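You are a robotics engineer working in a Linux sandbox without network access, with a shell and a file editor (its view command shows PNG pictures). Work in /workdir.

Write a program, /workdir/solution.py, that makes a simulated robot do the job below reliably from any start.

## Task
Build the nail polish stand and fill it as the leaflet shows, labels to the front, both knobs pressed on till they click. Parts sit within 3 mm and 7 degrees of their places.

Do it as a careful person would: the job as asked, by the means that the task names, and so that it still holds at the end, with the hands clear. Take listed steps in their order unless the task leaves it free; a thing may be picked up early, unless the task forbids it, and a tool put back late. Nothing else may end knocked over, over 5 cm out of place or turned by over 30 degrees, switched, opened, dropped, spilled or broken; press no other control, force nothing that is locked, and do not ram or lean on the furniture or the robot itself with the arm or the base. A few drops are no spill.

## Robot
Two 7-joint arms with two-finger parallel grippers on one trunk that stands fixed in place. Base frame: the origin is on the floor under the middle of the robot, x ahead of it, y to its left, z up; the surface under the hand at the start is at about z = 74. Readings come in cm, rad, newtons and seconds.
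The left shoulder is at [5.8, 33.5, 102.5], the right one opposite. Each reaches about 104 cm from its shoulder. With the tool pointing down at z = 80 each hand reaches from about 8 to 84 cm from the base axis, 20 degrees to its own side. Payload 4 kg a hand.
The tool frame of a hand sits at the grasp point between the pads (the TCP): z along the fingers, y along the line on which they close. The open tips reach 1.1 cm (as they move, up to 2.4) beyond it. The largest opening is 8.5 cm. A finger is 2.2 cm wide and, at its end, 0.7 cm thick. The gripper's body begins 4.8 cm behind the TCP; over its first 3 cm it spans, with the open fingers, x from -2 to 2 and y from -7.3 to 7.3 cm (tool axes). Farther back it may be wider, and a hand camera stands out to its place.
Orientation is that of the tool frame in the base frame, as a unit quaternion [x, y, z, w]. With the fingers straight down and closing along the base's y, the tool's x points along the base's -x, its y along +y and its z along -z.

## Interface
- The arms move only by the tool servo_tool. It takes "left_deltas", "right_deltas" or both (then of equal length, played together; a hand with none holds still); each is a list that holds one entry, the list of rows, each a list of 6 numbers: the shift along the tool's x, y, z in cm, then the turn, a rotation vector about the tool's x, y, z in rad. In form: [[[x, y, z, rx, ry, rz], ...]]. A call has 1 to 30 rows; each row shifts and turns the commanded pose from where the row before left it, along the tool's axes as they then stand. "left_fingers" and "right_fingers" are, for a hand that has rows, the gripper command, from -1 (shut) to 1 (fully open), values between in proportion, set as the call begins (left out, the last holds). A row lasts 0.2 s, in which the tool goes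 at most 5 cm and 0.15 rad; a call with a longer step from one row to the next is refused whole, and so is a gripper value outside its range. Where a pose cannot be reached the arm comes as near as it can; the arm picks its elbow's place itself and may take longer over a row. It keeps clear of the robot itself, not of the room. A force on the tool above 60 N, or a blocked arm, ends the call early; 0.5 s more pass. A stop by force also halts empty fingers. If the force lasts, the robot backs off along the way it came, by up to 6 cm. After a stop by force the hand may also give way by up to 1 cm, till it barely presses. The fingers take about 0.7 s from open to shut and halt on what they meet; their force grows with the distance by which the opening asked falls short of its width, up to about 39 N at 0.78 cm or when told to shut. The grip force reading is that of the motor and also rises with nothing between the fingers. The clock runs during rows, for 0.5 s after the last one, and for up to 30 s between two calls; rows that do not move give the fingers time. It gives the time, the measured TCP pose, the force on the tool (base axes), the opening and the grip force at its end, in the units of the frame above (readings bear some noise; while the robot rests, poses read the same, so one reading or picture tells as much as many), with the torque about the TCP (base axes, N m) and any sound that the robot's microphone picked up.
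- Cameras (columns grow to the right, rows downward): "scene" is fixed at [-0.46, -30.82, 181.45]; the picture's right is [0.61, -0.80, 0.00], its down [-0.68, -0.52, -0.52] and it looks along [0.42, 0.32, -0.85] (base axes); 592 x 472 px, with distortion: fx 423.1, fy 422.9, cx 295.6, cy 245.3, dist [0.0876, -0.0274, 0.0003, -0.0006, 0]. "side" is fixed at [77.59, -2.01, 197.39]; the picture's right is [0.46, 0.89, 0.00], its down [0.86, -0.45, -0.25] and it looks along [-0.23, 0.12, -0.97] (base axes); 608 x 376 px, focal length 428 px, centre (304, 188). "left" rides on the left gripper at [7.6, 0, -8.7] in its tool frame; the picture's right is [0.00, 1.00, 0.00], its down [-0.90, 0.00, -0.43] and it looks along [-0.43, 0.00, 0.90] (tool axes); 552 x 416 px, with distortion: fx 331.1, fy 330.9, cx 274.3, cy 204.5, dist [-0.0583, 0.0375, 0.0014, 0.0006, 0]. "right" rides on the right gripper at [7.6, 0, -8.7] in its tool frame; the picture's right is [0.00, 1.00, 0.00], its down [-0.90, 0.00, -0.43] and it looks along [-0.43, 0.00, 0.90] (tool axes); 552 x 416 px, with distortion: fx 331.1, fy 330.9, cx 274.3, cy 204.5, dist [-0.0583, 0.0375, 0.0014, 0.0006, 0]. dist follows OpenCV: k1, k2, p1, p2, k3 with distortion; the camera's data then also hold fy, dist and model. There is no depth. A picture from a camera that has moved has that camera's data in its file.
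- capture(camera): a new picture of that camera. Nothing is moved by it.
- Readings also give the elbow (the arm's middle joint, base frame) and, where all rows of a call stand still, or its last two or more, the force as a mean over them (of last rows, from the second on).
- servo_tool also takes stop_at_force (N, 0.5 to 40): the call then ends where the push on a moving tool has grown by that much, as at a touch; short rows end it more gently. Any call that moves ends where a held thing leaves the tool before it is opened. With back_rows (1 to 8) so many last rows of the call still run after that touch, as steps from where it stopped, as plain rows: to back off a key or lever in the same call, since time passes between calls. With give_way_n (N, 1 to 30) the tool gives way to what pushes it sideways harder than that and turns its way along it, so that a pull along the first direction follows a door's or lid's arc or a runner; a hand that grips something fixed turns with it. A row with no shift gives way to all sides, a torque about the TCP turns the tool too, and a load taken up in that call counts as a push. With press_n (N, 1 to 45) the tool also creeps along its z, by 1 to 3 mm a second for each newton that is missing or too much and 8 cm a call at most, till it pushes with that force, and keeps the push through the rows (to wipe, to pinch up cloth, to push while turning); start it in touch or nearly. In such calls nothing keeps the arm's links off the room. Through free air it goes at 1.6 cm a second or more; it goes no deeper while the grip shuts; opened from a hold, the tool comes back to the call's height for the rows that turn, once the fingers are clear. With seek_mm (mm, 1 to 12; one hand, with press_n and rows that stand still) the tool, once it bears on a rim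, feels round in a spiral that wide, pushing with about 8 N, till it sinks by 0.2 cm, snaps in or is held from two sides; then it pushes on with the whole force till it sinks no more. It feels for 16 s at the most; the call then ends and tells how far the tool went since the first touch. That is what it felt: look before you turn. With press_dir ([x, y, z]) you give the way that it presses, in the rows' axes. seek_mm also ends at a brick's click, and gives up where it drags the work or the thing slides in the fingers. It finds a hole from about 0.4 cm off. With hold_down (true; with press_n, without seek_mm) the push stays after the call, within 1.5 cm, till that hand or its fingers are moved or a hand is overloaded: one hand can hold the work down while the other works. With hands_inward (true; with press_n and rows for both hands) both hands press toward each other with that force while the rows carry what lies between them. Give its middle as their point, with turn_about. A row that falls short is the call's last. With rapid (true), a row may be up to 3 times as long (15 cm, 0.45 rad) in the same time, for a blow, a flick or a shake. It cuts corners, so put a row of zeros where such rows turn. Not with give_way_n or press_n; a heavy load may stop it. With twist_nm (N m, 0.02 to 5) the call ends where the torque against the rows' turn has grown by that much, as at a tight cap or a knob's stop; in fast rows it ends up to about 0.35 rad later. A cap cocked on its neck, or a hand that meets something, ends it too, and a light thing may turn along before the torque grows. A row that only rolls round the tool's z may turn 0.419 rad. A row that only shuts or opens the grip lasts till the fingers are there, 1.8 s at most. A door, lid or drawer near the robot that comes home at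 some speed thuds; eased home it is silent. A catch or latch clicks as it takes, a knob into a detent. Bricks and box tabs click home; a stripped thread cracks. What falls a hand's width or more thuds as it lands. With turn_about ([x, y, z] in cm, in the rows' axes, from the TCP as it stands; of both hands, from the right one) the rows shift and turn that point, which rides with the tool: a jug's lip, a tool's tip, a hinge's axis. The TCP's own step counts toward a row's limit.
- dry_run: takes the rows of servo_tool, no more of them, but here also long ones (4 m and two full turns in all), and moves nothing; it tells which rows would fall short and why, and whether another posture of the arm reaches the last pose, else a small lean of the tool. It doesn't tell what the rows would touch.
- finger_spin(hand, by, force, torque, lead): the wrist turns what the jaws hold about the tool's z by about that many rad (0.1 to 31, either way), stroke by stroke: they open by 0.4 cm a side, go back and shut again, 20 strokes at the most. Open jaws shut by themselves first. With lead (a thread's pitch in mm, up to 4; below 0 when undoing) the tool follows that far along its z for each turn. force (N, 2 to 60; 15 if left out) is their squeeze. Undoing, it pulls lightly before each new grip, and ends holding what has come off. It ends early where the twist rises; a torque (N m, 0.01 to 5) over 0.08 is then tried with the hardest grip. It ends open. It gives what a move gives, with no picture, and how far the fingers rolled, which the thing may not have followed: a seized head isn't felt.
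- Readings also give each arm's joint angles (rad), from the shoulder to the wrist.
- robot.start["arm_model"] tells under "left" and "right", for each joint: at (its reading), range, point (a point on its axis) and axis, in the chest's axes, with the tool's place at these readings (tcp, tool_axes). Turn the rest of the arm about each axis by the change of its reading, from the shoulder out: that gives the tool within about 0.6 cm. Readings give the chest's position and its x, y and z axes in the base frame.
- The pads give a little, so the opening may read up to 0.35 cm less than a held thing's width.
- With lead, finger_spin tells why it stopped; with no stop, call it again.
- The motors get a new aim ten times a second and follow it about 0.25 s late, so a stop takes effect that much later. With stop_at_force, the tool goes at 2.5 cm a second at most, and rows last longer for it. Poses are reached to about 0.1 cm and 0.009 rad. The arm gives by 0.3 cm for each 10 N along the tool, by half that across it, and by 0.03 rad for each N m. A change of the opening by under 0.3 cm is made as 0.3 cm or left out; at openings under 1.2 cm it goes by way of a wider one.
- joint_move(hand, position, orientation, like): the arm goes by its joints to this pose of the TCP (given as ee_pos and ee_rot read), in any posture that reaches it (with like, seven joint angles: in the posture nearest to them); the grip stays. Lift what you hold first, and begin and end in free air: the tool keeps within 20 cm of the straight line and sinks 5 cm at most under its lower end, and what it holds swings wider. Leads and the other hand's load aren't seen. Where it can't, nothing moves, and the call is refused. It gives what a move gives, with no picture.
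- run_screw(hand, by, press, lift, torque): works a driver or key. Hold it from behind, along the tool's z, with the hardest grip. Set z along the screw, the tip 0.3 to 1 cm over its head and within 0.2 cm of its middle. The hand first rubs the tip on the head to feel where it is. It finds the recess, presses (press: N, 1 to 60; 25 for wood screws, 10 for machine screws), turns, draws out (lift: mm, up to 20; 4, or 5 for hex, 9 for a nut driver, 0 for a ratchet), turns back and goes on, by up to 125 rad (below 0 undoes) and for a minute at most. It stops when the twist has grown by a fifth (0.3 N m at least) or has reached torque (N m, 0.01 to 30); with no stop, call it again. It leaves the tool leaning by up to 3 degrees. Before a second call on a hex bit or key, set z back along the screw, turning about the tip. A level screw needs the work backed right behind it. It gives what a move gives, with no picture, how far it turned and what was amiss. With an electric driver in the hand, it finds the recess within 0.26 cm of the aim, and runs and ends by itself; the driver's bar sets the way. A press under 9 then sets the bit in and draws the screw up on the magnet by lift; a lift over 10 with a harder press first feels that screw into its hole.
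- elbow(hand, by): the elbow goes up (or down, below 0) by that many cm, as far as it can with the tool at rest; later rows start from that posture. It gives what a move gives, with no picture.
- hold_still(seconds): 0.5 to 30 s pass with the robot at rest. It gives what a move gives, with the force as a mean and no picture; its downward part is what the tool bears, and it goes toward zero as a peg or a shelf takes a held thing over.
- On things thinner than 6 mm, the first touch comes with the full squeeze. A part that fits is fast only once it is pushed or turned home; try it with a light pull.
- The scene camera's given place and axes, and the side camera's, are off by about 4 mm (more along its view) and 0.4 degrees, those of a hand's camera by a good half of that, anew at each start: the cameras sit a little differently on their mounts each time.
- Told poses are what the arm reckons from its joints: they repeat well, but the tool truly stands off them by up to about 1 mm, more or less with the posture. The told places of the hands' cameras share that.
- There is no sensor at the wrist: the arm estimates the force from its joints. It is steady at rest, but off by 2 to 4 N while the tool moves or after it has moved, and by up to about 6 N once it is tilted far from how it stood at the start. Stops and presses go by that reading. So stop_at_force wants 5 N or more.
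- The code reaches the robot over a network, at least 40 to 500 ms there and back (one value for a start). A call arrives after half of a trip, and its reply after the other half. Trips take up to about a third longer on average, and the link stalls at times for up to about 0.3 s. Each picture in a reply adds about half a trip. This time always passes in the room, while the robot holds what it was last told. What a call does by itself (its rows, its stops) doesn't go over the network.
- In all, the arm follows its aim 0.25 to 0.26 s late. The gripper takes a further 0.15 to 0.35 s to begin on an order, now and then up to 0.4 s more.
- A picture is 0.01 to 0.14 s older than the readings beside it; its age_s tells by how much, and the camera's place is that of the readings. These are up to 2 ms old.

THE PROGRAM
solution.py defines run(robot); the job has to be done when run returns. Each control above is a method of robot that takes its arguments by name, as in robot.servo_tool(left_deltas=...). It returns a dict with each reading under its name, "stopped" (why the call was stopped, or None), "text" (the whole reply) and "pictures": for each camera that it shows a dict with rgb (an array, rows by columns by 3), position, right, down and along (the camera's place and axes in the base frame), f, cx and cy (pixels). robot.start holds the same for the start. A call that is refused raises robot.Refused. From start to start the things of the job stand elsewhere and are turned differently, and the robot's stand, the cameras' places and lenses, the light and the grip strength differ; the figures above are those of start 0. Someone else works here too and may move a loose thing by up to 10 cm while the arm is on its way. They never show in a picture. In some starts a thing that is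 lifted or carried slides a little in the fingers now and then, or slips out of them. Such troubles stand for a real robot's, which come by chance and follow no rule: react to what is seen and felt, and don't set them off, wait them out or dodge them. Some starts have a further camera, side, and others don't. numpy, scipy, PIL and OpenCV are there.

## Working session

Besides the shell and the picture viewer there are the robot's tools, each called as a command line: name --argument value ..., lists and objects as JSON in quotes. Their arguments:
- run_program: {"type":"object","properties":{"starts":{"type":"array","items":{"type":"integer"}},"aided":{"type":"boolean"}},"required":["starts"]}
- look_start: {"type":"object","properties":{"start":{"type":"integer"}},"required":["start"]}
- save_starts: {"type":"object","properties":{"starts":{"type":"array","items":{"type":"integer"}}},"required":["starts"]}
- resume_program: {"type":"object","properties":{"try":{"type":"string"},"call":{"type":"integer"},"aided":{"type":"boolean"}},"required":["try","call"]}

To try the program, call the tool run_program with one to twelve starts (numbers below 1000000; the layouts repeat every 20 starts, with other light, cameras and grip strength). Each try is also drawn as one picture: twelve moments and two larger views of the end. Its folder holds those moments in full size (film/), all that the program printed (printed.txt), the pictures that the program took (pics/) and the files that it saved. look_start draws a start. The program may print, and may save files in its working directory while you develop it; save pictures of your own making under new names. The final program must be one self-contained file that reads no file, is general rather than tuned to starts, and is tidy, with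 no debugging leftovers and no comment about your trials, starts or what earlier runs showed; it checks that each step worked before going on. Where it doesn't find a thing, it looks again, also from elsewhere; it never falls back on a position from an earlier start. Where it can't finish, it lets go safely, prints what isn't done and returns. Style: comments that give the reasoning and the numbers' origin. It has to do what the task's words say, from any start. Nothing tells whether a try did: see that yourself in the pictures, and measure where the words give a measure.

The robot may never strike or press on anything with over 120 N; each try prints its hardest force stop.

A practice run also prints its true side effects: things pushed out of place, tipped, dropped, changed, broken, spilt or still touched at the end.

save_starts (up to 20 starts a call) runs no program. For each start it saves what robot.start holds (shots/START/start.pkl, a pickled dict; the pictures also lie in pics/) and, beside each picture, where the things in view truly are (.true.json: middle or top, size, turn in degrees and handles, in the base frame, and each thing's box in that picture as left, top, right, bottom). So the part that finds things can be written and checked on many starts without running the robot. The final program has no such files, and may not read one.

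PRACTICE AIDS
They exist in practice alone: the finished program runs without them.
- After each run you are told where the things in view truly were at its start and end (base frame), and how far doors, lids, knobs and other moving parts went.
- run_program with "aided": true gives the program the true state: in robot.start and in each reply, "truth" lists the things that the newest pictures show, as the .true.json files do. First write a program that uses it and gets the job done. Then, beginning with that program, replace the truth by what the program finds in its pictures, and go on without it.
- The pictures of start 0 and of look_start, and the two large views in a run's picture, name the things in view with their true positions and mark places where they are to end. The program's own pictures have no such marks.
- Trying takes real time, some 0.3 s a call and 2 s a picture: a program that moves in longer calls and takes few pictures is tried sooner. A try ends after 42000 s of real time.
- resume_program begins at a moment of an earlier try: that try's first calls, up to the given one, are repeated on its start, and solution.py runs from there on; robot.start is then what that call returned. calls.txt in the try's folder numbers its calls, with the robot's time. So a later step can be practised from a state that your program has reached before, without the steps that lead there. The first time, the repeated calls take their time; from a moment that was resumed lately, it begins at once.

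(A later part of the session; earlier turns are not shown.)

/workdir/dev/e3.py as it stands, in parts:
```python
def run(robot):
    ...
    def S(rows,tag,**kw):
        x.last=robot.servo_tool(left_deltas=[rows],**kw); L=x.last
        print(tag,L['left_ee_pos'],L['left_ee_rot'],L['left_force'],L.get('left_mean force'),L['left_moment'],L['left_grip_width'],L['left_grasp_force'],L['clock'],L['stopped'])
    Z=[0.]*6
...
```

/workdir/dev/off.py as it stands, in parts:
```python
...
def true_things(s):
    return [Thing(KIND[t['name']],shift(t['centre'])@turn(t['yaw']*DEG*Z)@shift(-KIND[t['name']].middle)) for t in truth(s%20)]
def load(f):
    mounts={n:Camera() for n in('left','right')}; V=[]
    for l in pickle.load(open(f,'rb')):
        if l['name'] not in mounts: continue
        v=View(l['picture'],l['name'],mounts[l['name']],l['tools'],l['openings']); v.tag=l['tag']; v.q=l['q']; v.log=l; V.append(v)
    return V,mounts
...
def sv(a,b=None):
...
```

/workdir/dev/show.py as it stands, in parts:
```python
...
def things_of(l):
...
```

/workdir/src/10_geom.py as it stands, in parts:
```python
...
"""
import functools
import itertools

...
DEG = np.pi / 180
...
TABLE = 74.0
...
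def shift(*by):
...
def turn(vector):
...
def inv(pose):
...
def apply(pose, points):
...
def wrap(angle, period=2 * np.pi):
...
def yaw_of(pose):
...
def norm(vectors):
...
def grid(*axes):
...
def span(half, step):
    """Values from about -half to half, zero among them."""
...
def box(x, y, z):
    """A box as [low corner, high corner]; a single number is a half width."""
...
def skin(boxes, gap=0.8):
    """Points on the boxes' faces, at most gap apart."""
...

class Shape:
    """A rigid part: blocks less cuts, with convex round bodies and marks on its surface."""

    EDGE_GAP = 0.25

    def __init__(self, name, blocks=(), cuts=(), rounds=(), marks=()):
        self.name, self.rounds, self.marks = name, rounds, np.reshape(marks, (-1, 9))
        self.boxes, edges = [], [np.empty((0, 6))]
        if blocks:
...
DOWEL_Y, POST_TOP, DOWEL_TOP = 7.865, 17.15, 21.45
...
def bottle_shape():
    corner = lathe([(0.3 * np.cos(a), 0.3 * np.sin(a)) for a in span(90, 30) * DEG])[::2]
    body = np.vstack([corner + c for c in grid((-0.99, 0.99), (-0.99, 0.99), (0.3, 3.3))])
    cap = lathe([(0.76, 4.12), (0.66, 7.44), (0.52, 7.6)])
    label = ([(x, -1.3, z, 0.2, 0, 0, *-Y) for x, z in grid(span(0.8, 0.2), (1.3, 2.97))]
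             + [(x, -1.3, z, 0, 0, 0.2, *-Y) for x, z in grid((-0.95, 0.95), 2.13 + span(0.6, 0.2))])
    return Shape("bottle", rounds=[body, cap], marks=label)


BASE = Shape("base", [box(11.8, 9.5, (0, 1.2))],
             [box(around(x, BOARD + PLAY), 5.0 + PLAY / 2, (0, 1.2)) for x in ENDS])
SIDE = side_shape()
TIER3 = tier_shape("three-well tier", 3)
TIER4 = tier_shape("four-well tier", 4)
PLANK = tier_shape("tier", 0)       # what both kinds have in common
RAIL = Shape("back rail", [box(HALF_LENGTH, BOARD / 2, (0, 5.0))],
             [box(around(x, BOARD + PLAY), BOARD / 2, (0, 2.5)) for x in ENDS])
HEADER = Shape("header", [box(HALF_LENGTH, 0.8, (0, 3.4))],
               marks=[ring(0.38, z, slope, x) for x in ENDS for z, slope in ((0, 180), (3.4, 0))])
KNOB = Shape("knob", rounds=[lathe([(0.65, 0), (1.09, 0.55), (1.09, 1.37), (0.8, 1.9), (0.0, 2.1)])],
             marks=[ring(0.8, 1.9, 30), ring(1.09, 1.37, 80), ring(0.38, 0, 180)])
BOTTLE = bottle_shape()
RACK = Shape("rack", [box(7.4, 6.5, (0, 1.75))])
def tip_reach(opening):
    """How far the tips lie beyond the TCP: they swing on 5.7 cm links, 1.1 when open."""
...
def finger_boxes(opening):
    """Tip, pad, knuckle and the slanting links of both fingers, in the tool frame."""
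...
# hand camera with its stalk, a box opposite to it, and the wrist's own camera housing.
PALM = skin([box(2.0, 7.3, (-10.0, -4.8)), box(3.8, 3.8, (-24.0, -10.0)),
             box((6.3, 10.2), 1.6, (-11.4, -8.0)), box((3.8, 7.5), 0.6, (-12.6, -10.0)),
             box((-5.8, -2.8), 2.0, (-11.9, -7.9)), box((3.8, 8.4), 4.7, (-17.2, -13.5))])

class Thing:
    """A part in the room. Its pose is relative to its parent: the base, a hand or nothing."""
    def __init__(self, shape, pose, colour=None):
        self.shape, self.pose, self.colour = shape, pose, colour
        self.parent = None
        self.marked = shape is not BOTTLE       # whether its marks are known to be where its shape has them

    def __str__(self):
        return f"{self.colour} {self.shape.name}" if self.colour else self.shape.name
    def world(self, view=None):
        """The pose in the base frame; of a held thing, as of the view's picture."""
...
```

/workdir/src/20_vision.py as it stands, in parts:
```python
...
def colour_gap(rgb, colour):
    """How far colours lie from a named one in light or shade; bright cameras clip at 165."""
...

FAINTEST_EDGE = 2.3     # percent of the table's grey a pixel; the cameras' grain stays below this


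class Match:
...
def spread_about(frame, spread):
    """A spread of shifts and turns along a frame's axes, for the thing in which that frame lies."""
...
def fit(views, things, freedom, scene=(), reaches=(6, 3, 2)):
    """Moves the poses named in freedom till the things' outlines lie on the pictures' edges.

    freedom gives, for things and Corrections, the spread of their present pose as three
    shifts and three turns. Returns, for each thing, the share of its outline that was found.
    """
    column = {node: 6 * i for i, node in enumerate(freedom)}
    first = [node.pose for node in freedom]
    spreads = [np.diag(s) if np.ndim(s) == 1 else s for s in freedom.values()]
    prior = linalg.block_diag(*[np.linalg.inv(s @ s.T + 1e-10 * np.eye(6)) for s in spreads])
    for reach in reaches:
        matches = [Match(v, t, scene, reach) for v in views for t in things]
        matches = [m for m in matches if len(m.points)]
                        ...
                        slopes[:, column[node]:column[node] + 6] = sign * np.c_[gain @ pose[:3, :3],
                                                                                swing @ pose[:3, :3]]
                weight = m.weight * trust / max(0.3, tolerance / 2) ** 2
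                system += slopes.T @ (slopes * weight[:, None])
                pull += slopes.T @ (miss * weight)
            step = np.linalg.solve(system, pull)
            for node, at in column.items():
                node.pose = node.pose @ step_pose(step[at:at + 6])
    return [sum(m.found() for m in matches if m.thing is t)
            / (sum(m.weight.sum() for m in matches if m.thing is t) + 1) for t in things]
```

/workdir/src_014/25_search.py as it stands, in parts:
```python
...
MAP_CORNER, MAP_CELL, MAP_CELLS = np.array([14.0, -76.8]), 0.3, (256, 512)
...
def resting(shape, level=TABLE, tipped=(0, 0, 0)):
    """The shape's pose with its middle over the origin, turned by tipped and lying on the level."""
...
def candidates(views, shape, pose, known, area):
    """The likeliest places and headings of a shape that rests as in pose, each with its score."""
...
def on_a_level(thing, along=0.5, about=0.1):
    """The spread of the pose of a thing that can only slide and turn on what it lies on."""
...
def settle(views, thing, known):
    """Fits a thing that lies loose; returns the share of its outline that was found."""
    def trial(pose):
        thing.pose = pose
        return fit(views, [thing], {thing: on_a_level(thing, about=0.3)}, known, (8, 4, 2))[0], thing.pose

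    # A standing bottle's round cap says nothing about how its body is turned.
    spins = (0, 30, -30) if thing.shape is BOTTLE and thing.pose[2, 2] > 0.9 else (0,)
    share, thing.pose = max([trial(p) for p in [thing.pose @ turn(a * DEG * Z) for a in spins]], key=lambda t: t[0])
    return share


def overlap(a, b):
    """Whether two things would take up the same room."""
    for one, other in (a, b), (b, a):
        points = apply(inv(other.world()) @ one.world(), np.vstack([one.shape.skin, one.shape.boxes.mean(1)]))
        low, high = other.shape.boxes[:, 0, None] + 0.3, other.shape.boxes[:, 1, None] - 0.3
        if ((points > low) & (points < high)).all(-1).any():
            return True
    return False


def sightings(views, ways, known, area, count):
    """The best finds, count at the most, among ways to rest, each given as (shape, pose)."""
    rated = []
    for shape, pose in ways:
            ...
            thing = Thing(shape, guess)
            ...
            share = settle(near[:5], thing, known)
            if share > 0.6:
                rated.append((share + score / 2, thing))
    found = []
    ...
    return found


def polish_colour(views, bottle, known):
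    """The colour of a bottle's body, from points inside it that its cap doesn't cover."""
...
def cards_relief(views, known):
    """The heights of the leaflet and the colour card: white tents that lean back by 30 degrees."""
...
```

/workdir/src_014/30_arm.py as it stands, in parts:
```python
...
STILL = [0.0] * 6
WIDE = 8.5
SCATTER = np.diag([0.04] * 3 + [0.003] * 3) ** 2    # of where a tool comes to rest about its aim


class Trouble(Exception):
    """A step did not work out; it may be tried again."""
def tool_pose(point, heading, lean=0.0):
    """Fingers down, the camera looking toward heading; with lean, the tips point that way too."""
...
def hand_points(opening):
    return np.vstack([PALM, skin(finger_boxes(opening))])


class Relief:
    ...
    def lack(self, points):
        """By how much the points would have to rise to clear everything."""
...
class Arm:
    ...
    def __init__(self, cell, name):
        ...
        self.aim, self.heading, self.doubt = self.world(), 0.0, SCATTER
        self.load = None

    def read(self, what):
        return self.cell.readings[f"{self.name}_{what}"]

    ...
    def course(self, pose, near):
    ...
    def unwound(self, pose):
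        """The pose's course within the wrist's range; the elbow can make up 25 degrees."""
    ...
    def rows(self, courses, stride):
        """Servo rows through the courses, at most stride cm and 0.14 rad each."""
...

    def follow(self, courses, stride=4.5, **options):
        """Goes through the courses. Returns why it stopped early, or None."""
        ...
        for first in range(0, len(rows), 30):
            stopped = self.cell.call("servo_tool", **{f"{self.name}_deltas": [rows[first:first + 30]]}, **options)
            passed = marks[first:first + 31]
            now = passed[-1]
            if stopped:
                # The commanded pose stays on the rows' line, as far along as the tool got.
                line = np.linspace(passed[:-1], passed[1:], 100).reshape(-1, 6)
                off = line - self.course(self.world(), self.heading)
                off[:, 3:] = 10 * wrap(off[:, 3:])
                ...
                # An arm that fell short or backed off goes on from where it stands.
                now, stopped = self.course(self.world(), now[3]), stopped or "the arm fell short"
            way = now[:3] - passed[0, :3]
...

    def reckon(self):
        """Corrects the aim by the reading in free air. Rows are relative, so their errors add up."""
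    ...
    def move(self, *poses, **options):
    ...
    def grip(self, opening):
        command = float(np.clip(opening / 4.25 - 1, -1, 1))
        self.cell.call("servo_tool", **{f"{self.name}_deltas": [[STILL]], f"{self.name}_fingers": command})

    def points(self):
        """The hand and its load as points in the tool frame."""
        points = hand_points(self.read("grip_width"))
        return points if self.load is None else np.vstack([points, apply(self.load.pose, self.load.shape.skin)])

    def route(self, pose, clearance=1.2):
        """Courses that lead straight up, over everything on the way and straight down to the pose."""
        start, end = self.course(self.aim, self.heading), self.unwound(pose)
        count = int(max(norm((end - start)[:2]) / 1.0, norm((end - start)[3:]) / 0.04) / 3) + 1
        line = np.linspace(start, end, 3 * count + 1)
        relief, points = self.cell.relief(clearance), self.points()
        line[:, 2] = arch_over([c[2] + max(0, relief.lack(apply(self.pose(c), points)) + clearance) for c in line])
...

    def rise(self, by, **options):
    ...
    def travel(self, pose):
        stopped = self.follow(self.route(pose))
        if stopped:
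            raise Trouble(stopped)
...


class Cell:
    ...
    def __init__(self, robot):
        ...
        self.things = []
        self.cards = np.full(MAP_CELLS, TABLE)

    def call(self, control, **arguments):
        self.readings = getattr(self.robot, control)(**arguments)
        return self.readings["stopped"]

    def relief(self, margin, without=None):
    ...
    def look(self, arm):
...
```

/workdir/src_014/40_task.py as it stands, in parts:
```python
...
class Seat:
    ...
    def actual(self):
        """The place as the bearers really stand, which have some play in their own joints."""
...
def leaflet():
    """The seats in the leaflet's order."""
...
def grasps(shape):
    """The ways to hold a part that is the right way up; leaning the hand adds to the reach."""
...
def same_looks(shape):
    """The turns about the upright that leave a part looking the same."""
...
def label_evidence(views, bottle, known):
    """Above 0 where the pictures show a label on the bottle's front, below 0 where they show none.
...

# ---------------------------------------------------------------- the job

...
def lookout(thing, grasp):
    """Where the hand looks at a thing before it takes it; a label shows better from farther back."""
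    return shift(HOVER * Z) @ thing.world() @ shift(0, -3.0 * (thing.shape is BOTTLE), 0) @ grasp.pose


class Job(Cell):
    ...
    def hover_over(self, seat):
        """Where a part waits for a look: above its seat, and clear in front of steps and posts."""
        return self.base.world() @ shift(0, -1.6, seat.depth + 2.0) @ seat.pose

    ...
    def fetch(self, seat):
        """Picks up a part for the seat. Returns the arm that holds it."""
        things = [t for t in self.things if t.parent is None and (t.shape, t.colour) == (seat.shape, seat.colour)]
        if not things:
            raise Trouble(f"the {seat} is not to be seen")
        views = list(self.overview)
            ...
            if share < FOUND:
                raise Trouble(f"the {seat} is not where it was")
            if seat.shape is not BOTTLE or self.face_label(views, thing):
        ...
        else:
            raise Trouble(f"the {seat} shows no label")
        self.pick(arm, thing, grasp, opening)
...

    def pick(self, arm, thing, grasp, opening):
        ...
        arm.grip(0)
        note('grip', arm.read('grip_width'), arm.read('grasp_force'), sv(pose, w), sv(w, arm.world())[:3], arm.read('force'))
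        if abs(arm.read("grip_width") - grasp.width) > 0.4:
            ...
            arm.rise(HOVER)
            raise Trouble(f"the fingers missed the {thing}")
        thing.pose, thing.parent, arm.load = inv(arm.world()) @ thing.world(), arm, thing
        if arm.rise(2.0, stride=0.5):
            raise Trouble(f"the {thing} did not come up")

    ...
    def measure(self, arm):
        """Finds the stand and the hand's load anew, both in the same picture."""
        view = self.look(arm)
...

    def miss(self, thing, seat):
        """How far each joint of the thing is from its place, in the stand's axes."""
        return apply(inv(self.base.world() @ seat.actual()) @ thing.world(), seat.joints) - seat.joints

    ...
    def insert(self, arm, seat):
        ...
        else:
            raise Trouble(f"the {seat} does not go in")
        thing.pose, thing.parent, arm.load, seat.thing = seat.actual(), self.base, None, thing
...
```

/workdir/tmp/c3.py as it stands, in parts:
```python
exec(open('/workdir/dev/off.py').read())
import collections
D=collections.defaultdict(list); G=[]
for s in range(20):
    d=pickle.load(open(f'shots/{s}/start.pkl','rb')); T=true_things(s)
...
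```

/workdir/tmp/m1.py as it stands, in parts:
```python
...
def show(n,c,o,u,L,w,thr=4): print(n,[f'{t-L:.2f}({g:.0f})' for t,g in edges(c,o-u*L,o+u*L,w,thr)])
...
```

View /workdir/tmp/a.png

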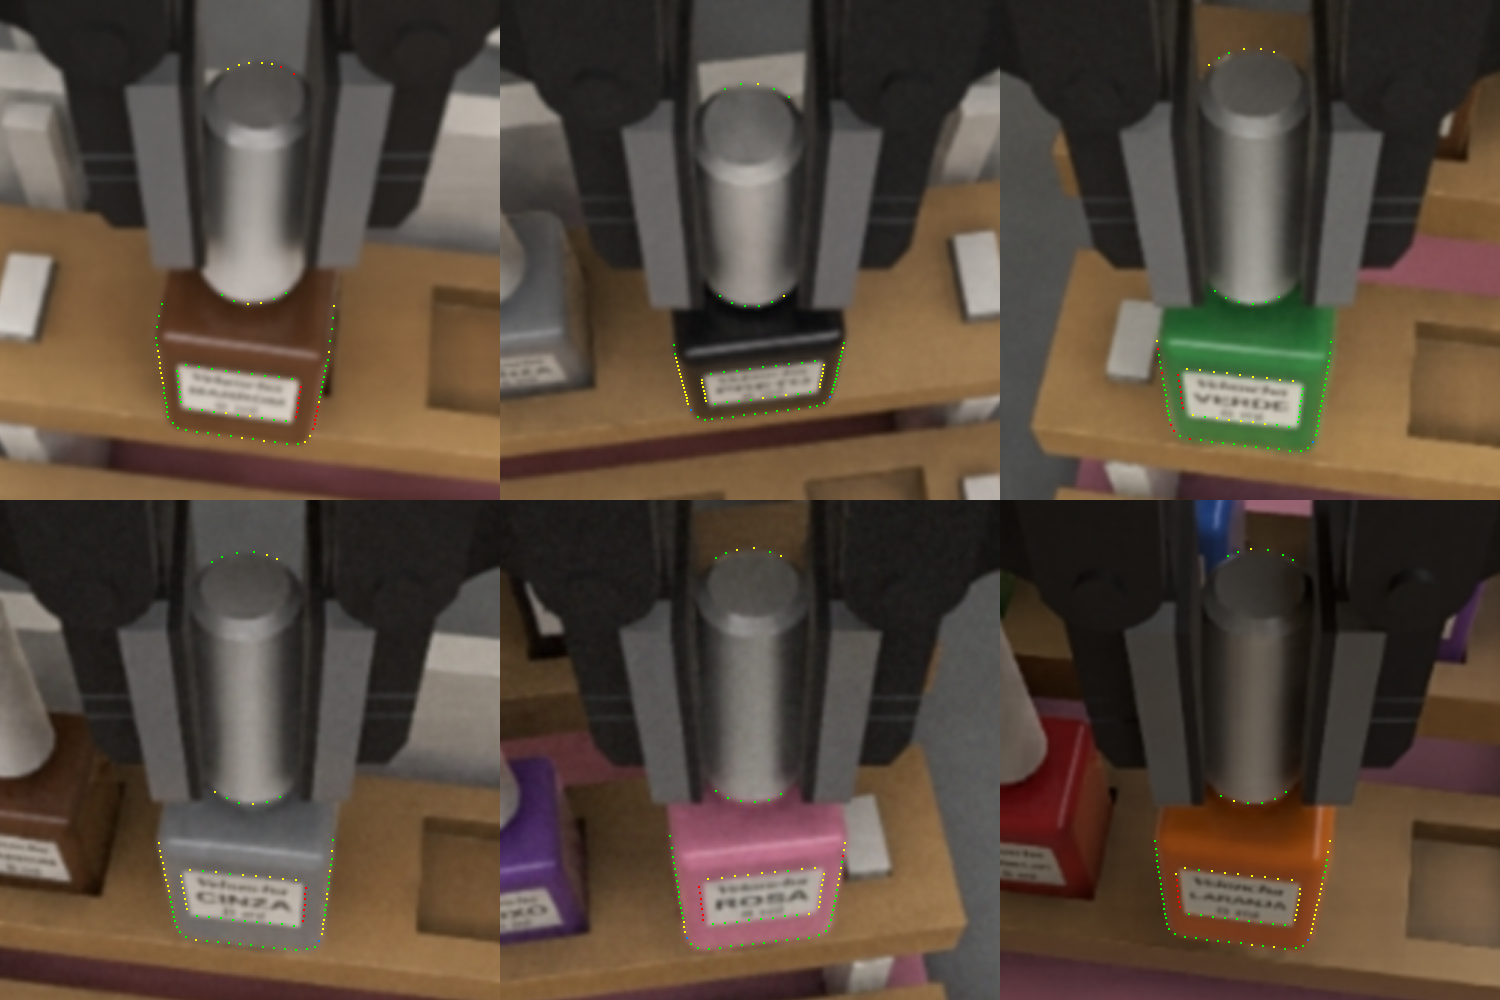

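```bash
cd /workdir && python3 - <<'EOF'
def sub(p,*pairs):
    s=open(p).read()
    for a,b in pairs:
        assert s.count(a)==1,(p,a,s.count(a))
        s=s.replace(a,b)
    open(p,'w').write(s)
open('dev/sub.py','w').write('''def sub(p,*pairs):
    s=open(p).read()
    for a,b in pairs:
        assert s.count(a)==1,(p,a,s.count(a))
        s=s.replace(a,b)
    open(p,'w').write(s)
def between(p,a,b,new):
    s=open(p).read(); i=s.index(a); j=s.index(b,i) if b else len(s)
    open(p,'w').write(s[:i]+new+s[j:])
''')
sub('src/10_geom.py',
 ('(1.3, 2.97)','(1.26, 2.92)'),('grid((-0.95, 0.95), 2.13 +','grid((-0.92, 0.92), 2.09 +'),('(0.52, 7.6)','(0.5, 7.6)'),
 ('import functools\n','import collections\nimport functools\n'),
 ('''class Shape:''','''def within(points, boxes, margin):
    """Which points lie in one of the boxes, these being widened by the margin."""
    return ((points > boxes[:, 0, None] - margin) & (points < boxes[:, 1, None] + margin)).all(-1).any(0)


class Shape:'''),
 ('''PALM = skin([box(2.0, 7.3, (-10.0, -4.8)), box(3.8, 3.8, (-24.0, -10.0)),
             box((6.3, 10.2), 1.6, (-11.4, -8.0)), box((3.8, 7.5), 0.6, (-12.6, -10.0)),
             box((-5.8, -2.8), 2.0, (-11.9, -7.9)), box((3.8, 8.4), 4.7, (-17.2, -13.5))])''',
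 '''PALM = np.array([box(2.0, 7.3, (-10.0, -4.8)), box(3.8, 3.8, (-24.0, -10.0)),
                 box((6.3, 10.2), 1.6, (-11.4, -8.0)), box((3.8, 7.5), 0.6, (-12.6, -10.0)),
                 box((-5.8, -2.8), 2.0, (-11.9, -7.9)), box((3.8, 8.4), 4.7, (-17.2, -13.5))])'''),
 ('''where its shape has them
''','''where its shape has them
        self.labels = np.zeros(4)               # of a bottle: the evidence for a label on each face
'''))
sub('src/20_vision.py',
 ('''shifts and three turns. Returns, for each thing, the share of its outline that was found.''',
  '''shifts and three turns. Returns the share of the outlines that was found.'''),
 ('''    return [sum(m.found() for m in matches if m.thing is t)
            / (sum(m.weight.sum() for m in matches if m.thing is t) + 1) for t in things]''',
  '''    # What is hardly in sight counts as neither found nor lost.
    return (sum(m.found() for m in matches) + FOUND + LOST) / (sum(m.weight.sum() for m in matches) + 2)


def best_fit(views, thing, guesses, spread, scene, riders=()):
    """Fits a thing, with what rides on it, from each guess and keeps the best; returns its share."""
    trials = []
    for guess in guesses:
        thing.pose = guess
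        trials.append((fit(views, [thing, *riders], {thing: spread}, scene, (9, 5, 3, 2)), thing.pose))
    share, thing.pose = max(trials, key=lambda t: t[0])
    return share'''),
 ('''the cameras' grain stays below this
''','''the cameras' grain stays below this
FOUND, LOST = 0.6, 0.45     # shares of an outline on edges; a wrong place gets up to 0.4 by chance
'''))
sub('src/25_search.py',
 ('''    def trial(pose):
        thing.pose = pose
        return fit(views, [thing], {thing: on_a_level(thing, about=0.3)}, known, (8, 4, 2))[0], thing.pose

''',''),
 ('''    share, thing.pose = max([trial(p) for p in [thing.pose @ turn(a * DEG * Z) for a in spins]], key=lambda t: t[0])
    return share''','''    return best_fit(views, thing, [thing.pose @ turn(a * DEG * Z) for a in spins], on_a_level(thing, about=0.3), known)'''),
 ('''        low, high = other.shape.boxes[:, 0, None] + 0.3, other.shape.boxes[:, 1, None] - 0.3
        if ((points > low) & (points < high)).all(-1).any():''','''        if within(points, other.shape.boxes, -0.3).any():'''),
 ('share > 0.6','share > FOUND'))
sub('src/30_arm.py',
 ('''    return np.vstack([PALM, skin(finger_boxes(opening))])''','''    return skin([*PALM, *finger_boxes(opening)])'''),
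 ('''        self.load = None

''','''        self.load = None
        self.hold = None        # the load's pose in the hand when it last sat firmly

'''),
 ('''            stopped = self.cell.call("servo_tool", **{f"{self.name}_deltas": [rows[first:first + 30]]}, **options)''',
  '''            stopped = self.servo(rows[first:first + 30], **options)'''),
 ('''stopped or "the arm fell short"''','stopped or FELL_SHORT'),
 ('''WIDE = 8.5
''','''WIDE = 8.5
FELL_SHORT = "the arm fell short"
'''),
 ('''            if stopped:
                return stopped
        return None
''','''            self.check_load(stopped)
            if stopped:
                return stopped
        return None

    def check_load(self, stopped):
        if self.load and stopped:
            self.grip(0)        # gives the fingers time to shut if they are empty
        if self.load and self.read("grip_width") < 0.4:
            thing, self.load = self.load, None
            self.cell.things.remove(thing)
            raise Trouble(f"the {thing} slipped out of the fingers")
'''),
 ('''    def follow(self,''','''    def servo(self, rows, **options):
        return self.cell.call("servo_tool", **{f"{self.name}_deltas": [rows]}, **options)

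    def follow(self,'''),
 ('''        command = float(np.clip(opening / 4.25 - 1, -1, 1))
        self.cell.call("servo_tool", **{f"{self.name}_deltas": [[STILL]], f"{self.name}_fingers": command})''',
 '''        self.servo([STILL], **{f"{self.name}_fingers": float(np.clip(2 * opening / WIDE - 1, -1, 1))})

    def press(self, force):
        """Pushes straight down, however the tool leans."""
        self.servo([STILL] * 8, press_n=force, press_dir=(-self.aim[2, :3]).tolist())
        self.aim, self.doubt = self.world(), 4 * SCATTER'''),
 ('''    def route(self, pose, clearance=1.2):
        """Courses that lead straight up, over everything on the way and straight down to the pose."""
''','''    def route(self, pose):
        """Courses that lead straight up, over everything on the way and straight down to the pose."""
        clearance = 2.5 if self.load else 1.2       # a load may slide down a centimetre
'''),
 ('''        relief, points = self.cell.relief(clearance), self.points()''','''        relief, points = self.cell.relief(1.2), self.points()'''),
 ('''        stopped = self.follow(self.route(pose))
        if stopped:''','''        for _ in range(3):
            stopped = self.follow(self.route(pose), stride=3.0 if self.load else 4.5)
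            if stopped != FELL_SHORT:
                break
        if stopped:'''),
 ('''        self.cards = np.full(MAP_CELLS, TABLE)
''','''        self.cards = np.full(MAP_CELLS, TABLE)
        self.sounds = ""
'''),
 ('''        return self.readings["stopped"]''','''        self.sounds += self.readings.get("heard") or ""
        return self.readings["stopped"]'''))
s=open('src/40_task.py').read()
open('src/40_kit.py','w').write(s[:s.index('# ---------------------------------------------------------------- the job')].rstrip()+'\n')
import os; os.remove('src/40_task.py')
EOF
cat > src/50_stock.py <<'EOF'


# ---------------------------------------------------------------- taking stock

POSTURE = [-1.05, 0.4, -0.6, 1.37, 0.18, 1.7, 2.9]      # at rest: elbow up and a little out
OVERHEAD = 107.0    # the TCP's height from which a hand camera sees half the table's depth

# Where the left hand looks from (x, y, heading, lean); the right one mirrors it. Opposite
# headings also show how the cameras sit on their mounts.
STATIONS = np.array([(48, 46, 20, -8), (48, 27, 0, -8), (48, 8, 0, -8), (46, 14, 90, -10),
                     (38, 8, 180, -10), (38, 27, 180, -10), (38, 46, 180, -10)])
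DETOURS = ((0, 0, 0, 0), (7, -9, -15, 8), (-4, 9, 15, 0))       # from one survey to the next


class Surveyor(Cell):
    """Finds the stand and the parts, with the hand cameras alone: they see best and are always there."""

    def __init__(self, robot):
        super().__init__(robot)
        self.seats = leaflet()
        self.base = self.rack = None
        self.overview = []

    def fitted(self):
        return [s.thing for s in self.seats if s.thing]

    def frame(self):
        """The boards that are already in the stand."""
        return [t for t in self.fitted() if t.shape not in (BOTTLE, KNOB)]

    def loose(self):
        return [t for t in self.things if t.parent is None and t.shape not in (BASE, RACK)]

    def lacking(self):
        """Shape and colour of each part whose place isn't known."""
        wanted, known = [collections.Counter((a.shape, a.colour) for a in group) for group in (self.seats, self.things)]
        return list((wanted - known).elements())

    def unfold(self):
        """Brings both arms from wherever they start into a known posture, clear of the table."""
        for arm in self.arms:
            arm.rise(max(0.0, arm.rest[2, 3] - arm.aim[2, 3]))
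            self.call("joint_move", hand=arm.name, position=arm.rest[:3, 3].tolist(), like=POSTURE,
                      orientation=Rotation.from_matrix(arm.rest[:3, :3]).as_quat().tolist())
            arm.aim, arm.heading, arm.doubt = arm.world(), arm.course(arm.rest, 0.0)[3], SCATTER

    def make_way(self, arm):
        for other in self.arms:
            if other is not arm and norm(other.aim[:3, 3] - other.rest[:3, 3]) > 1:
                other.travel(other.rest)

    def survey(self, detour):
        views = []
        for arm in self.arms:
            self.make_way(arm)
            for x, y, heading, lean in STATIONS + detour:
                arm.travel(tool_pose((x, y * arm.sign, OVERHEAD), heading * DEG * arm.sign, lean * DEG))
                views.append(self.look(arm))
        return views

    def take_stock(self):
        """Finds the stand and all other parts anew; while some are lacking, from other places too."""
        for detour in DETOURS:
            self.overview = self.survey(detour)
            if self.find_stand(self.overview):
                self.find_loose(self.overview)
                note('STOCK', self.readings['clock'], len(self.things), [(s.name, c) for s, c in self.lacking()])
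                if not self.lacking() or detour is DETOURS[-1]:
                    return
        raise Trouble("the base is not to be seen")

    def calibrate(self, views, things, reaches):
        freedom = {t: on_a_level(t) for t in things}
        freedom.update({v.sway: [0.03] * 3 + [0.0005] * 3 for v in views})
        if not self.fitted():
            freedom.update({v.mount: [0.3] * 3 + [0.006] * 3 for v in views})
        share = fit(views, things, freedom, self.things, reaches)
        note('calibrate', round(share, 2), *[sv(m.pose) for m in self.mounts.values()])

    def find_stand(self, views):
        guesses = [pose for _, pose in candidates(views, BASE, resting(BASE), [], True)[:2]]
        if self.fitted():
            base, before = self.base, self.base.pose
            guesses = [before] + [pose @ spin for pose in guesses for spin in same_looks(BASE)]
        elif guesses:
            # Broad parts can be found with the cameras as told, and then show how these really sit.
            planks = [Thing(PLANK, pose) for _, pose in candidates(views, PLANK, resting(PLANK), [], True)[:3]]
            base, before = Thing(BASE, guesses[0]), guesses[0]
            self.calibrate(views, [base, *planks], (10, 6, 3))
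            # The base fits either way round: its front is taken to face the robot, or else the left.
            guesses = [max((pose @ spin for spin in same_looks(BASE)), key=lambda p: p[:3, 1] @ (X - 0.6 * Y))
                       for pose in guesses]
        else:
            return False
        share = best_fit(views, base, guesses, on_a_level(base), [base, *self.fitted()], self.frame())
        note('stand', round(share, 2), sv(before, base.pose))
        if share < FOUND:
            base.pose = before
            return False
        self.base = base
        for seat in self.seats:
            if seat.thing and not self.in_place(views, seat):
                seat.thing = None
        return True

    def in_place(self, views, seat):
        """Whether the pictures leave no reason to think that the seat's part has left it."""
        thing, before = seat.thing, seat.thing.pose
        share = fit(views, [thing], {thing: [0.1] * 3 + [0.02] * 3}, self.things)
        off = norm(apply(thing.pose, seat.joints) - apply(seat.pose, seat.joints)).max()
        note('  in place', seat, round(share, 2), round(off, 2))
        thing.pose = before
        # A part that isn't down in its joint is off by the joint's depth, 0.9 cm or more.
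        return share > LOST and off < 0.5

    def find_loose(self, views):
        self.things = [self.base, *self.fitted()]

        def find(shapes, level=TABLE):
            count = sum(shape in shapes for shape, _ in self.lacking())
            ways = [(s, resting(s, level)) for s in shapes]
            found = sightings(views, ways, self.things, self.cards <= TABLE, count) if count else []
            self.things += found
            return found

        boards = find([HEADER]) + find([TIER3, TIER4])
        racked = find([SIDE], TABLE + 0.7) + find([RAIL], TABLE + 0.5)
        self.calibrate(views, [self.base, *boards, *racked], (4, 2, 2))
        if len(racked) == 3:
            middle = np.mean([t.pose[:3, 3] for t in racked], axis=0)
            self.rack = Thing(RACK, shift(*middle[:2], TABLE) @ turn(yaw_of(racked[0].pose) * Z))
            self.cards = cards_relief(views, self.things)
        self.things += [self.rack] * bool(self.rack)
        names = [colour for _, colour in self.lacking() if colour]
        bottles = find([BOTTLE])
        if bottles:
            colours = np.array([polish_colour(views, b, self.things) for b in bottles])
            for name, i in zip(*linear_sum_assignment([colour_gap(colours, n) for n in names])):
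                bottles[i].colour = names[name]
                self.face_label(views, bottles[i])
        find([KNOB])

    def face_label(self, views, bottle):
        """Turns the bottle's frame so that its front is the face most likely to bear the label.

        Returns whether the label is sure to be on the face that was the front before.
        """
        others = [t for t in self.things if t is not bottle]
        faces = [Thing(BOTTLE, bottle.pose @ turn(a * DEG * Z), bottle.colour) for a in (0, 90, 180, 270)]
        bottle.labels += [label_evidence(views, face, others) for face in faces]
        note('faces', bottle.colour, bottle.labels)
        # Among faces not yet seen, the one toward the robot is the easiest to look at.
        best = np.argmax(bottle.labels + [0.1 * face.pose[0, 1] for face in faces])
        bottle.pose, bottle.labels = faces[best].pose, np.roll(bottle.labels, -best)
        bottle.marked = best == 0 and bottle.labels[0] > 0.7
        return bottle.marked

    def fit_stand(self, view):
        """Follows the stand, which slides easily, and the play of its boards."""
        freedom = {t: [0.02] * 3 + [0.002, 0.008 if t.shape is SIDE else 0.002, 0.002] for t in self.frame()}
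        freedom[self.base] = [0.3, 0.3, 0.04, 0.001, 0.001, 0.03]
        before = {t: t.pose for t in freedom}
        share = fit([view], list(freedom), freedom, self.things)
        note('  stand', round(share, 2), sv(before[self.base], self.base.pose)[[0, 1, 2, 5]], 'lean', np.array([sv(s.pose, s.thing.pose)[4] for s in self.seats[:2] if s.thing]))
        if share < 0.7:     # a stand that has slid along one of its axes still has half its edges in place
            for thing, pose in before.items():
                thing.pose = pose
            raise Trouble("the stand is not where it was")
EOF
cat > src/60_handle.py <<'EOF'


# ---------------------------------------------------------------- picking up and putting down

HOVER = 7.0         # above a grasp, the camera sees the whole part between the open fingers
TOUCH = 8.0         # N; the force reading wanders by up to 4 N in free air


def lookout(thing, grasp):
    """Where the hand looks at a thing before it takes it; a label shows better from farther back."""
    return shift(HOVER * Z) @ thing.world() @ shift(0, -3.0 * (thing.shape is BOTTLE), 0) @ grasp.pose


class Handler(Surveyor):
    def pick(self, arm, thing, grasp, opening, share):
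        """Lifts a thing of whose outline the hand has just seen that share."""
        pose = thing.world() @ grasp.pose
        arm.grip(opening)
        arm.move(shift(HOVER * Z) @ pose)
        arm.reckon()
        met = arm.move(pose, stride=0.5, stop_at_force=TOUCH)
        if not met:
            arm.grip(0)
            note('grip', arm.read('grip_width'), arm.read('grasp_force'), sv(pose, arm.world()))
        before = thing.pose
        spread = [0.15, 0.15, 0.05, 0.02, 0.02, 0.1]
        if (met or abs(arm.read("grip_width") - grasp.width) > 0.4
                or noted('closed', fit([self.look(arm)], [thing], {thing: spread}, self.things)) < share - 0.25):
            arm.grip(opening)
            arm.rise(HOVER)
            raise Trouble(f"the fingers missed the {thing}")
        thing.pose = arm.hold = inv(arm.world()) @ before
        thing.parent, arm.load = arm, thing
        if arm.rise(2.0, stride=0.5):
            raise Trouble(f"the {thing} did not come up")

    def fit_load(self, view, arm):
        """Finds how the load lies in the fingers; returns the share of its outline that was found."""
        load = arm.load
        pads = shift(0, 0, tip_reach(arm.read("grip_width")) - 0.6)
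        # The pads leave a load free to slide between them and to swing; a round cap may also turn.
        spread = {BOTTLE: [0.1, 0.1, 0.03, 0.01, 0.05, 0.15], KNOB: [0.2, 0.1, 0.03, 0.003, 0.003, 0.003]}
        spread = spread_about(inv(arm.hold) @ pads, spread.get(load.shape, [0.1, 0.1, 0.05, 0.01, 0.02, 0.02]))
        share, firm = best_fit([view], load, [arm.hold], spread, self.things), load.pose
        note('  load', round(share, 2), sv(inv(pads) @ load.pose @ inv(arm.hold) @ pads))
        if share < 0.85 or norm((firm - arm.hold)[:3, 3]) > 0.25:
            swings = [0] if load.shape is KNOB else span(0.24, 0.12)
            guesses = [shift(-slide * arm.world()[2, :3]) @ pads @ turn(swing * Y) @ inv(pads) @ arm.hold
                       for slide, swing in grid(np.arange(0, 2.1, 0.4), swings)]
            slid = best_fit([view], load, guesses, 3 * spread, self.things)
            note('  loose', round(slid, 2), sv(inv(pads) @ load.pose @ inv(arm.hold) @ pads))
            if slid > max(share + 0.04, FOUND) and np.abs(apply(load.pose - arm.hold, load.shape.skin)).max() > 0.25:
                note('SLID')
                share, firm, arm.hold = slid, load.pose, load.pose
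        load.pose = firm
        return share

    def let_go(self, arm, pose, parent):
        arm.load.pose, arm.load.parent, arm.load = pose, parent, None
        arm.grip(arm.read("grip_width") + 1.0)
        arm.rise(HOVER, stride=1.5)
        arm.grip(WIDE)

    def empty_hands(self):
        for arm in self.arms:
            if arm.load:
                raise RuntimeError('put down')
            arm.rise(max(0.0, OVERHEAD - arm.aim[2, 3]))
            arm.grip(WIDE)
EOF
cat > src/70_job.py <<'EOF'


# ---------------------------------------------------------------- the job

class Job(Handler):
    def hover_over(self, seat):
        """Where a part waits for a look: above its seat, and clear in front of steps and posts."""
        return self.base.world() @ shift(0, -1.6, seat.depth + 2.5) @ seat.pose

    def plan(self, things, seat):
        """The best arm, thing, grasp, opening and turn that suit both ends of the way, or None."""
        here, options = self.relief(0.2), []
        for arm, thing, grasp, spin in itertools.product(self.arms, things, grasps(seat.shape), same_looks(seat.shape)):
            start, end = thing.world() @ grasp.pose, self.base.world() @ seat.pose @ spin @ grasp.pose
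            strain = max(map(arm.strain, (start, lookout(thing, grasp), end, shift((seat.depth + 4) * Z) @ end)))
            if strain < 1:
                turning = abs(arm.unwound(start)[3] - arm.unwound(end)[3])
                cost = grasp.cost + 10 * max(0, strain - 0.92) + turning / 10 + norm((start - end)[:3, 3]) / 100
                options.append((cost + norm((start - arm.aim)[:3, 3]) / 200, arm, thing, grasp, spin))
        for _, arm, thing, grasp, spin in sorted(options, key=lambda o: o[0]):
            end = self.base.world() @ seat.pose @ spin @ grasp.pose
            if here.lack(apply(end, hand_points(grasp.width + 1.0))) < 0:
                for opening in grasp.width + np.array([1.8, 1.2, 0.7]):
                    if here.lack(apply(thing.world() @ grasp.pose, hand_points(opening))) < 0:
                        return arm, thing, grasp, opening, spin
        return None

    def fetch(self, seat):
        """Picks up a part for the seat. Returns the arm that holds it."""
        things = [t for t in self.loose() if (t.shape, t.colour) == (seat.shape, seat.colour)]
        if not things:
            raise Trouble(f"the {seat} is not to be seen")
        for _ in range(8):
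            plan = self.plan(things, seat)
            if plan is None:
                raise RuntimeError('no plan')
            arm, thing, grasp, opening, spin = plan
            self.make_way(arm)
            arm.travel(lookout(thing, grasp))
            view, before = self.look(arm), thing.pose
            share = settle([view], thing, self.things)
            note('pre', arm.name, round(share, 2), sv(before, thing.pose), 'grasp', grasp.pose[:3, 2], opening)
            if share < FOUND:
                raise Trouble(f"the {seat} is not where it was")
            if seat.shape is not BOTTLE or self.face_label([view], thing):
                self.pick(arm, thing, grasp, opening, share)
                thing.pose = arm.hold = thing.pose @ inv(spin)
                return arm
        raise Trouble(f"the {seat} shows no label")

    def measure(self, arm):
        """Finds the stand and the hand's load anew, both in the same picture."""
        view = self.look(arm)
        if self.fit_load(view, arm) < LOST:
            raise Trouble(f"the {arm.load} has shifted in the fingers")
        self.fit_stand(view)

    def miss(self, thing, seat):
        """How far each joint of the thing is from its place, in the stand's axes."""
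        return apply(inv(self.base.world() @ seat.actual()) @ thing.world(), seat.joints) - seat.joints

    def align(self, arm, seat, offset):
        """Brings the load over its joint; returns whether it got there without a touch.

        The arm stops anywhere within a millimetre, which is twice the joints' play, so it steps
        aside and comes back until the readings say that it has stopped well.
        """
        goal = self.base.world() @ shift(offset + (seat.depth + 0.35) * Z) @ seat.actual() @ inv(arm.load.pose)
        above, front = shift(0.4 * Z) @ goal, -self.base.world()[:3, 1]
        for attempt in range(16):
            aside = shift(0.5 * front) @ above @ turn(np.sin(attempt * np.arange(2, 5)) * DEG)
            if arm.move(aside, above, above, goal, stride=1.0, stop_at_force=TOUCH):
                return False
            arm.reckon()
            miss = np.abs(self.miss(arm.load, seat) - offset)[:, :2].max()
            if miss < (0.045 if seat.shape is BOTTLE else 0.03) + 0.002 * attempt:
                break
        note('    align', attempt, round(miss, 3))
        return True

    def lower(self, arm, seat):
        """Lowers the load into its seat; where it meets a rim, it tries again in a widening spiral."""
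        for attempt in range(12):
            self.measure(arm)
            offset = apply(turn(2.4 * attempt * Z), 0.055 * np.sqrt(max(attempt - 1, 0)) * X)
            if self.align(arm, seat, offset):
                f = arm.read('force')
                arm.rise(-0.1 - self.miss(arm.load, seat)[:, 2].mean(), stride=0.2, stop_at_force=TOUCH)
                note('lowered', self.miss(arm.load, seat).ravel(), np.subtract(arm.read('force'), f))
                self.measure(arm)
                note('SEEN', attempt, self.miss(arm.load, seat).ravel())
                if np.abs(self.miss(arm.load, seat)).max() < 0.35:
                    return
            arm.rise(max(seat.depth + 1.5 - self.miss(arm.load, seat)[:, 2].min(), 1.0), stride=0.5)
        raise Trouble(f"the {seat} does not go in")

    def press_home(self, arm):
        """Presses a knob no harder than it takes to make it click; returns whether it did."""
        for force in (15, 25, 35, 45):
            if "snap" not in self.sounds:
                w = arm.world()
                arm.press(force)
                note('press', force, self.sounds, arm.read('force'), self.readings.get(arm.name + '_mean force'), (arm.world() - w)[:3, 3], self.readings['clock'])
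        return "snap" in self.sounds

    def insert(self, arm, seat):
        arm.travel(self.hover_over(seat) @ inv(arm.load.pose))
        self.sounds = ""
        self.lower(arm, seat)
        if seat.shape is KNOB and not self.press_home(arm):
            raise Trouble("the knob does not click")
        seat.thing = arm.load
        self.let_go(arm, seat.actual(), self.base)
        view = self.look(arm)
        self.fit_stand(view)
        if not self.in_place([view], seat):
            raise Trouble(f"the {seat} did not stay in its place")
        note('PLACED', seat, self.readings['clock'])

    def inspect(self):
        """Looks at the whole stand from the front, with both dowels in sight."""
        poses = [self.base.world() @ tool_pose((0, DOWEL_Y, DOWEL_TOP), 90 * DEG, lean * DEG) @ shift(4, 0, -11)
                 for lean in (25, 35, 15, 45, 0)]
        arm, pose = min(((a, p) for p in poses for a in self.arms), key=lambda o: max(o[0].strain(o[1]), 0.95))
        self.make_way(arm)
        arm.travel(pose)
        view = self.look(arm)
        self.fit_stand(view)
        for seat in self.seats:
            if seat.thing and not self.in_place([view], seat):
                raise Trouble(f"the {seat} is not in its place")

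    def build(self):
        for seat in self.seats:
            if seat.thing is None:
                note('==', seat)
                if seat.shape is HEADER:
                    self.inspect()
                self.insert(self.fetch(seat), seat)
        self.inspect()

    def work(self):
        """Builds the stand. After any trouble it looks at everything anew, while that gets it further."""
        self.unfold()
        most, setbacks = 0, 0
        while setbacks < 2:
            try:
                self.empty_hands()
                self.take_stock()
                self.build()
                break
            except (Trouble, self.robot.Refused) as trouble:
                print(f"Looking anew: {trouble}.")
                note('TROUBLE', trouble, self.readings['clock'])
                setbacks = 1 if len(self.fitted()) > most else setbacks + 1
                most = max(most, len(self.fitted()))
        self.empty_hands()
        self.make_way(None)
        left = [str(s) for s in self.seats if s.thing is None]
        print("Not in place: " + ", ".join(left) if left else "The stand is built and filled.")


def run(robot):
    Job(robot).work()
EOF
cat >> dev/aid.py <<'EOF'
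def noted(tag,x):
    note(tag,np.round(x,2)); return x
EOF
cat > dev/stock.py <<'EOF'
# offline take_stock on recorded first surveys + compare with truth + planner
exec(open('/workdir/dev/show.py').read().split("if __name__")[0])
import os
VERB='-v' in sys.argv
def note(*a):
    if VERB: print(*a)
def noted(t,x): return x
class R: start={'clock':0,**{f'{n}_{k}':v for n in('left','right') for k,v in(('ee_pos',[40,0,100]),('ee_rot',[0,1,0,0]),('grip_width',8.5))}}
def stocked(d,fresh=False):
    j=Job(R); c=d+'/stock.pkl'
    if os.path.exists(c) and not fresh: T,j.cards=pickle.load(open(c,'rb')); j.things=things_of(T); j.base=j.things[0]; j.rack=[t for t in j.things if t.shape is RACK][0]
    else:
        V,j.mounts=load(d+'/log.pkl',14); j.find_stand(V); j.find_loose(V); pickle.dump(([(t.shape.name,t.colour,t.pose,None) for t in j.things],j.cards),open(c,'wb'))
    for a in j.arms: a.aim=a.rest; a.heading=a.course(a.rest,0)[3]
    return j
if __name__=='__main__':
  for d in sorted(sum([glob.glob(f'/workdir/runs/{r}*') for r in sys.argv[1:]],[])):
    t0=time.time(); j=stocked(d,True); s=int(d.split('start')[1]); out=[]
    for t in true_things(s):
        c=[u for u in j.things if u.shape is t.shape]
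        if not c: out.append(f'NO {t}'); continue
        u=min(c,key=lambda u:norm(u.middle()-t.middle())); e=norm(u.middle()-t.middle()); a=wrap(yaw_of(u.pose)-yaw_of(t.pose),{BOTTLE:90 if u.labels[0]<.7 else 360,SIDE:360}.get(t.shape,180)*DEG)/DEG
        if e>.25 or abs(a)>3: out.append(f'{u} {e:.2f} {a:.0f}')
    print(s,len(j.things),out,[u.pose[:2,3].round(0) for u in j.things if u.shape is KNOB],round(time.time()-t0))
EOF
sed -i 's/^def load(f):/def load(f,n=None):/; s/for l in pickle.load(open(f,.rb.)):/for l in pickle.load(open(f,"rb"))[:n]:/' dev/off.py
python3 dev/stock.py 012 013 2>&1 | tail -20
```

```text
21 21 [] [array([ 38.000,  28.000]), array([ 30.000,  15.000])] 41
22 21 [] [array([ 44.000,  26.000]), array([ 40.000,  37.000])] 40
23 21 [] [array([ 28.000,  11.000]), array([ 34.000,  23.000])] 47
26 21 [] [array([ 34.000,   0.000]), array([ 33.000,  22.000])] 44
29 21 [] [array([ 43.000,  30.000]), array([ 34.000,  22.000])] 42
30 21 [] [array([ 36.000,  29.000]), array([ 39.000,  21.000])] 48
32 21 [] [array([ 30.000,   9.000]), array([ 26.000,  15.000])] 41
34 21 [] [array([ 42.000,  14.000]), array([ 36.000,  32.000])] 39
36 21 [] [array([ 36.000,  35.000]), array([ 36.000,  20.000])] 36
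37 21 ['red bottle 0.03 6'] [array([ 39.000,  30.000]), array([ 33.000,  17.000])] 35
39 21 [] [array([ 37.000,  13.000]), array([ 45.000,  22.000])] 35
```

```bash
cd /workdir && cat src/*.py dev/aid.py > solution.py && python3 -c "import solution"
```

```text
(no output)
```

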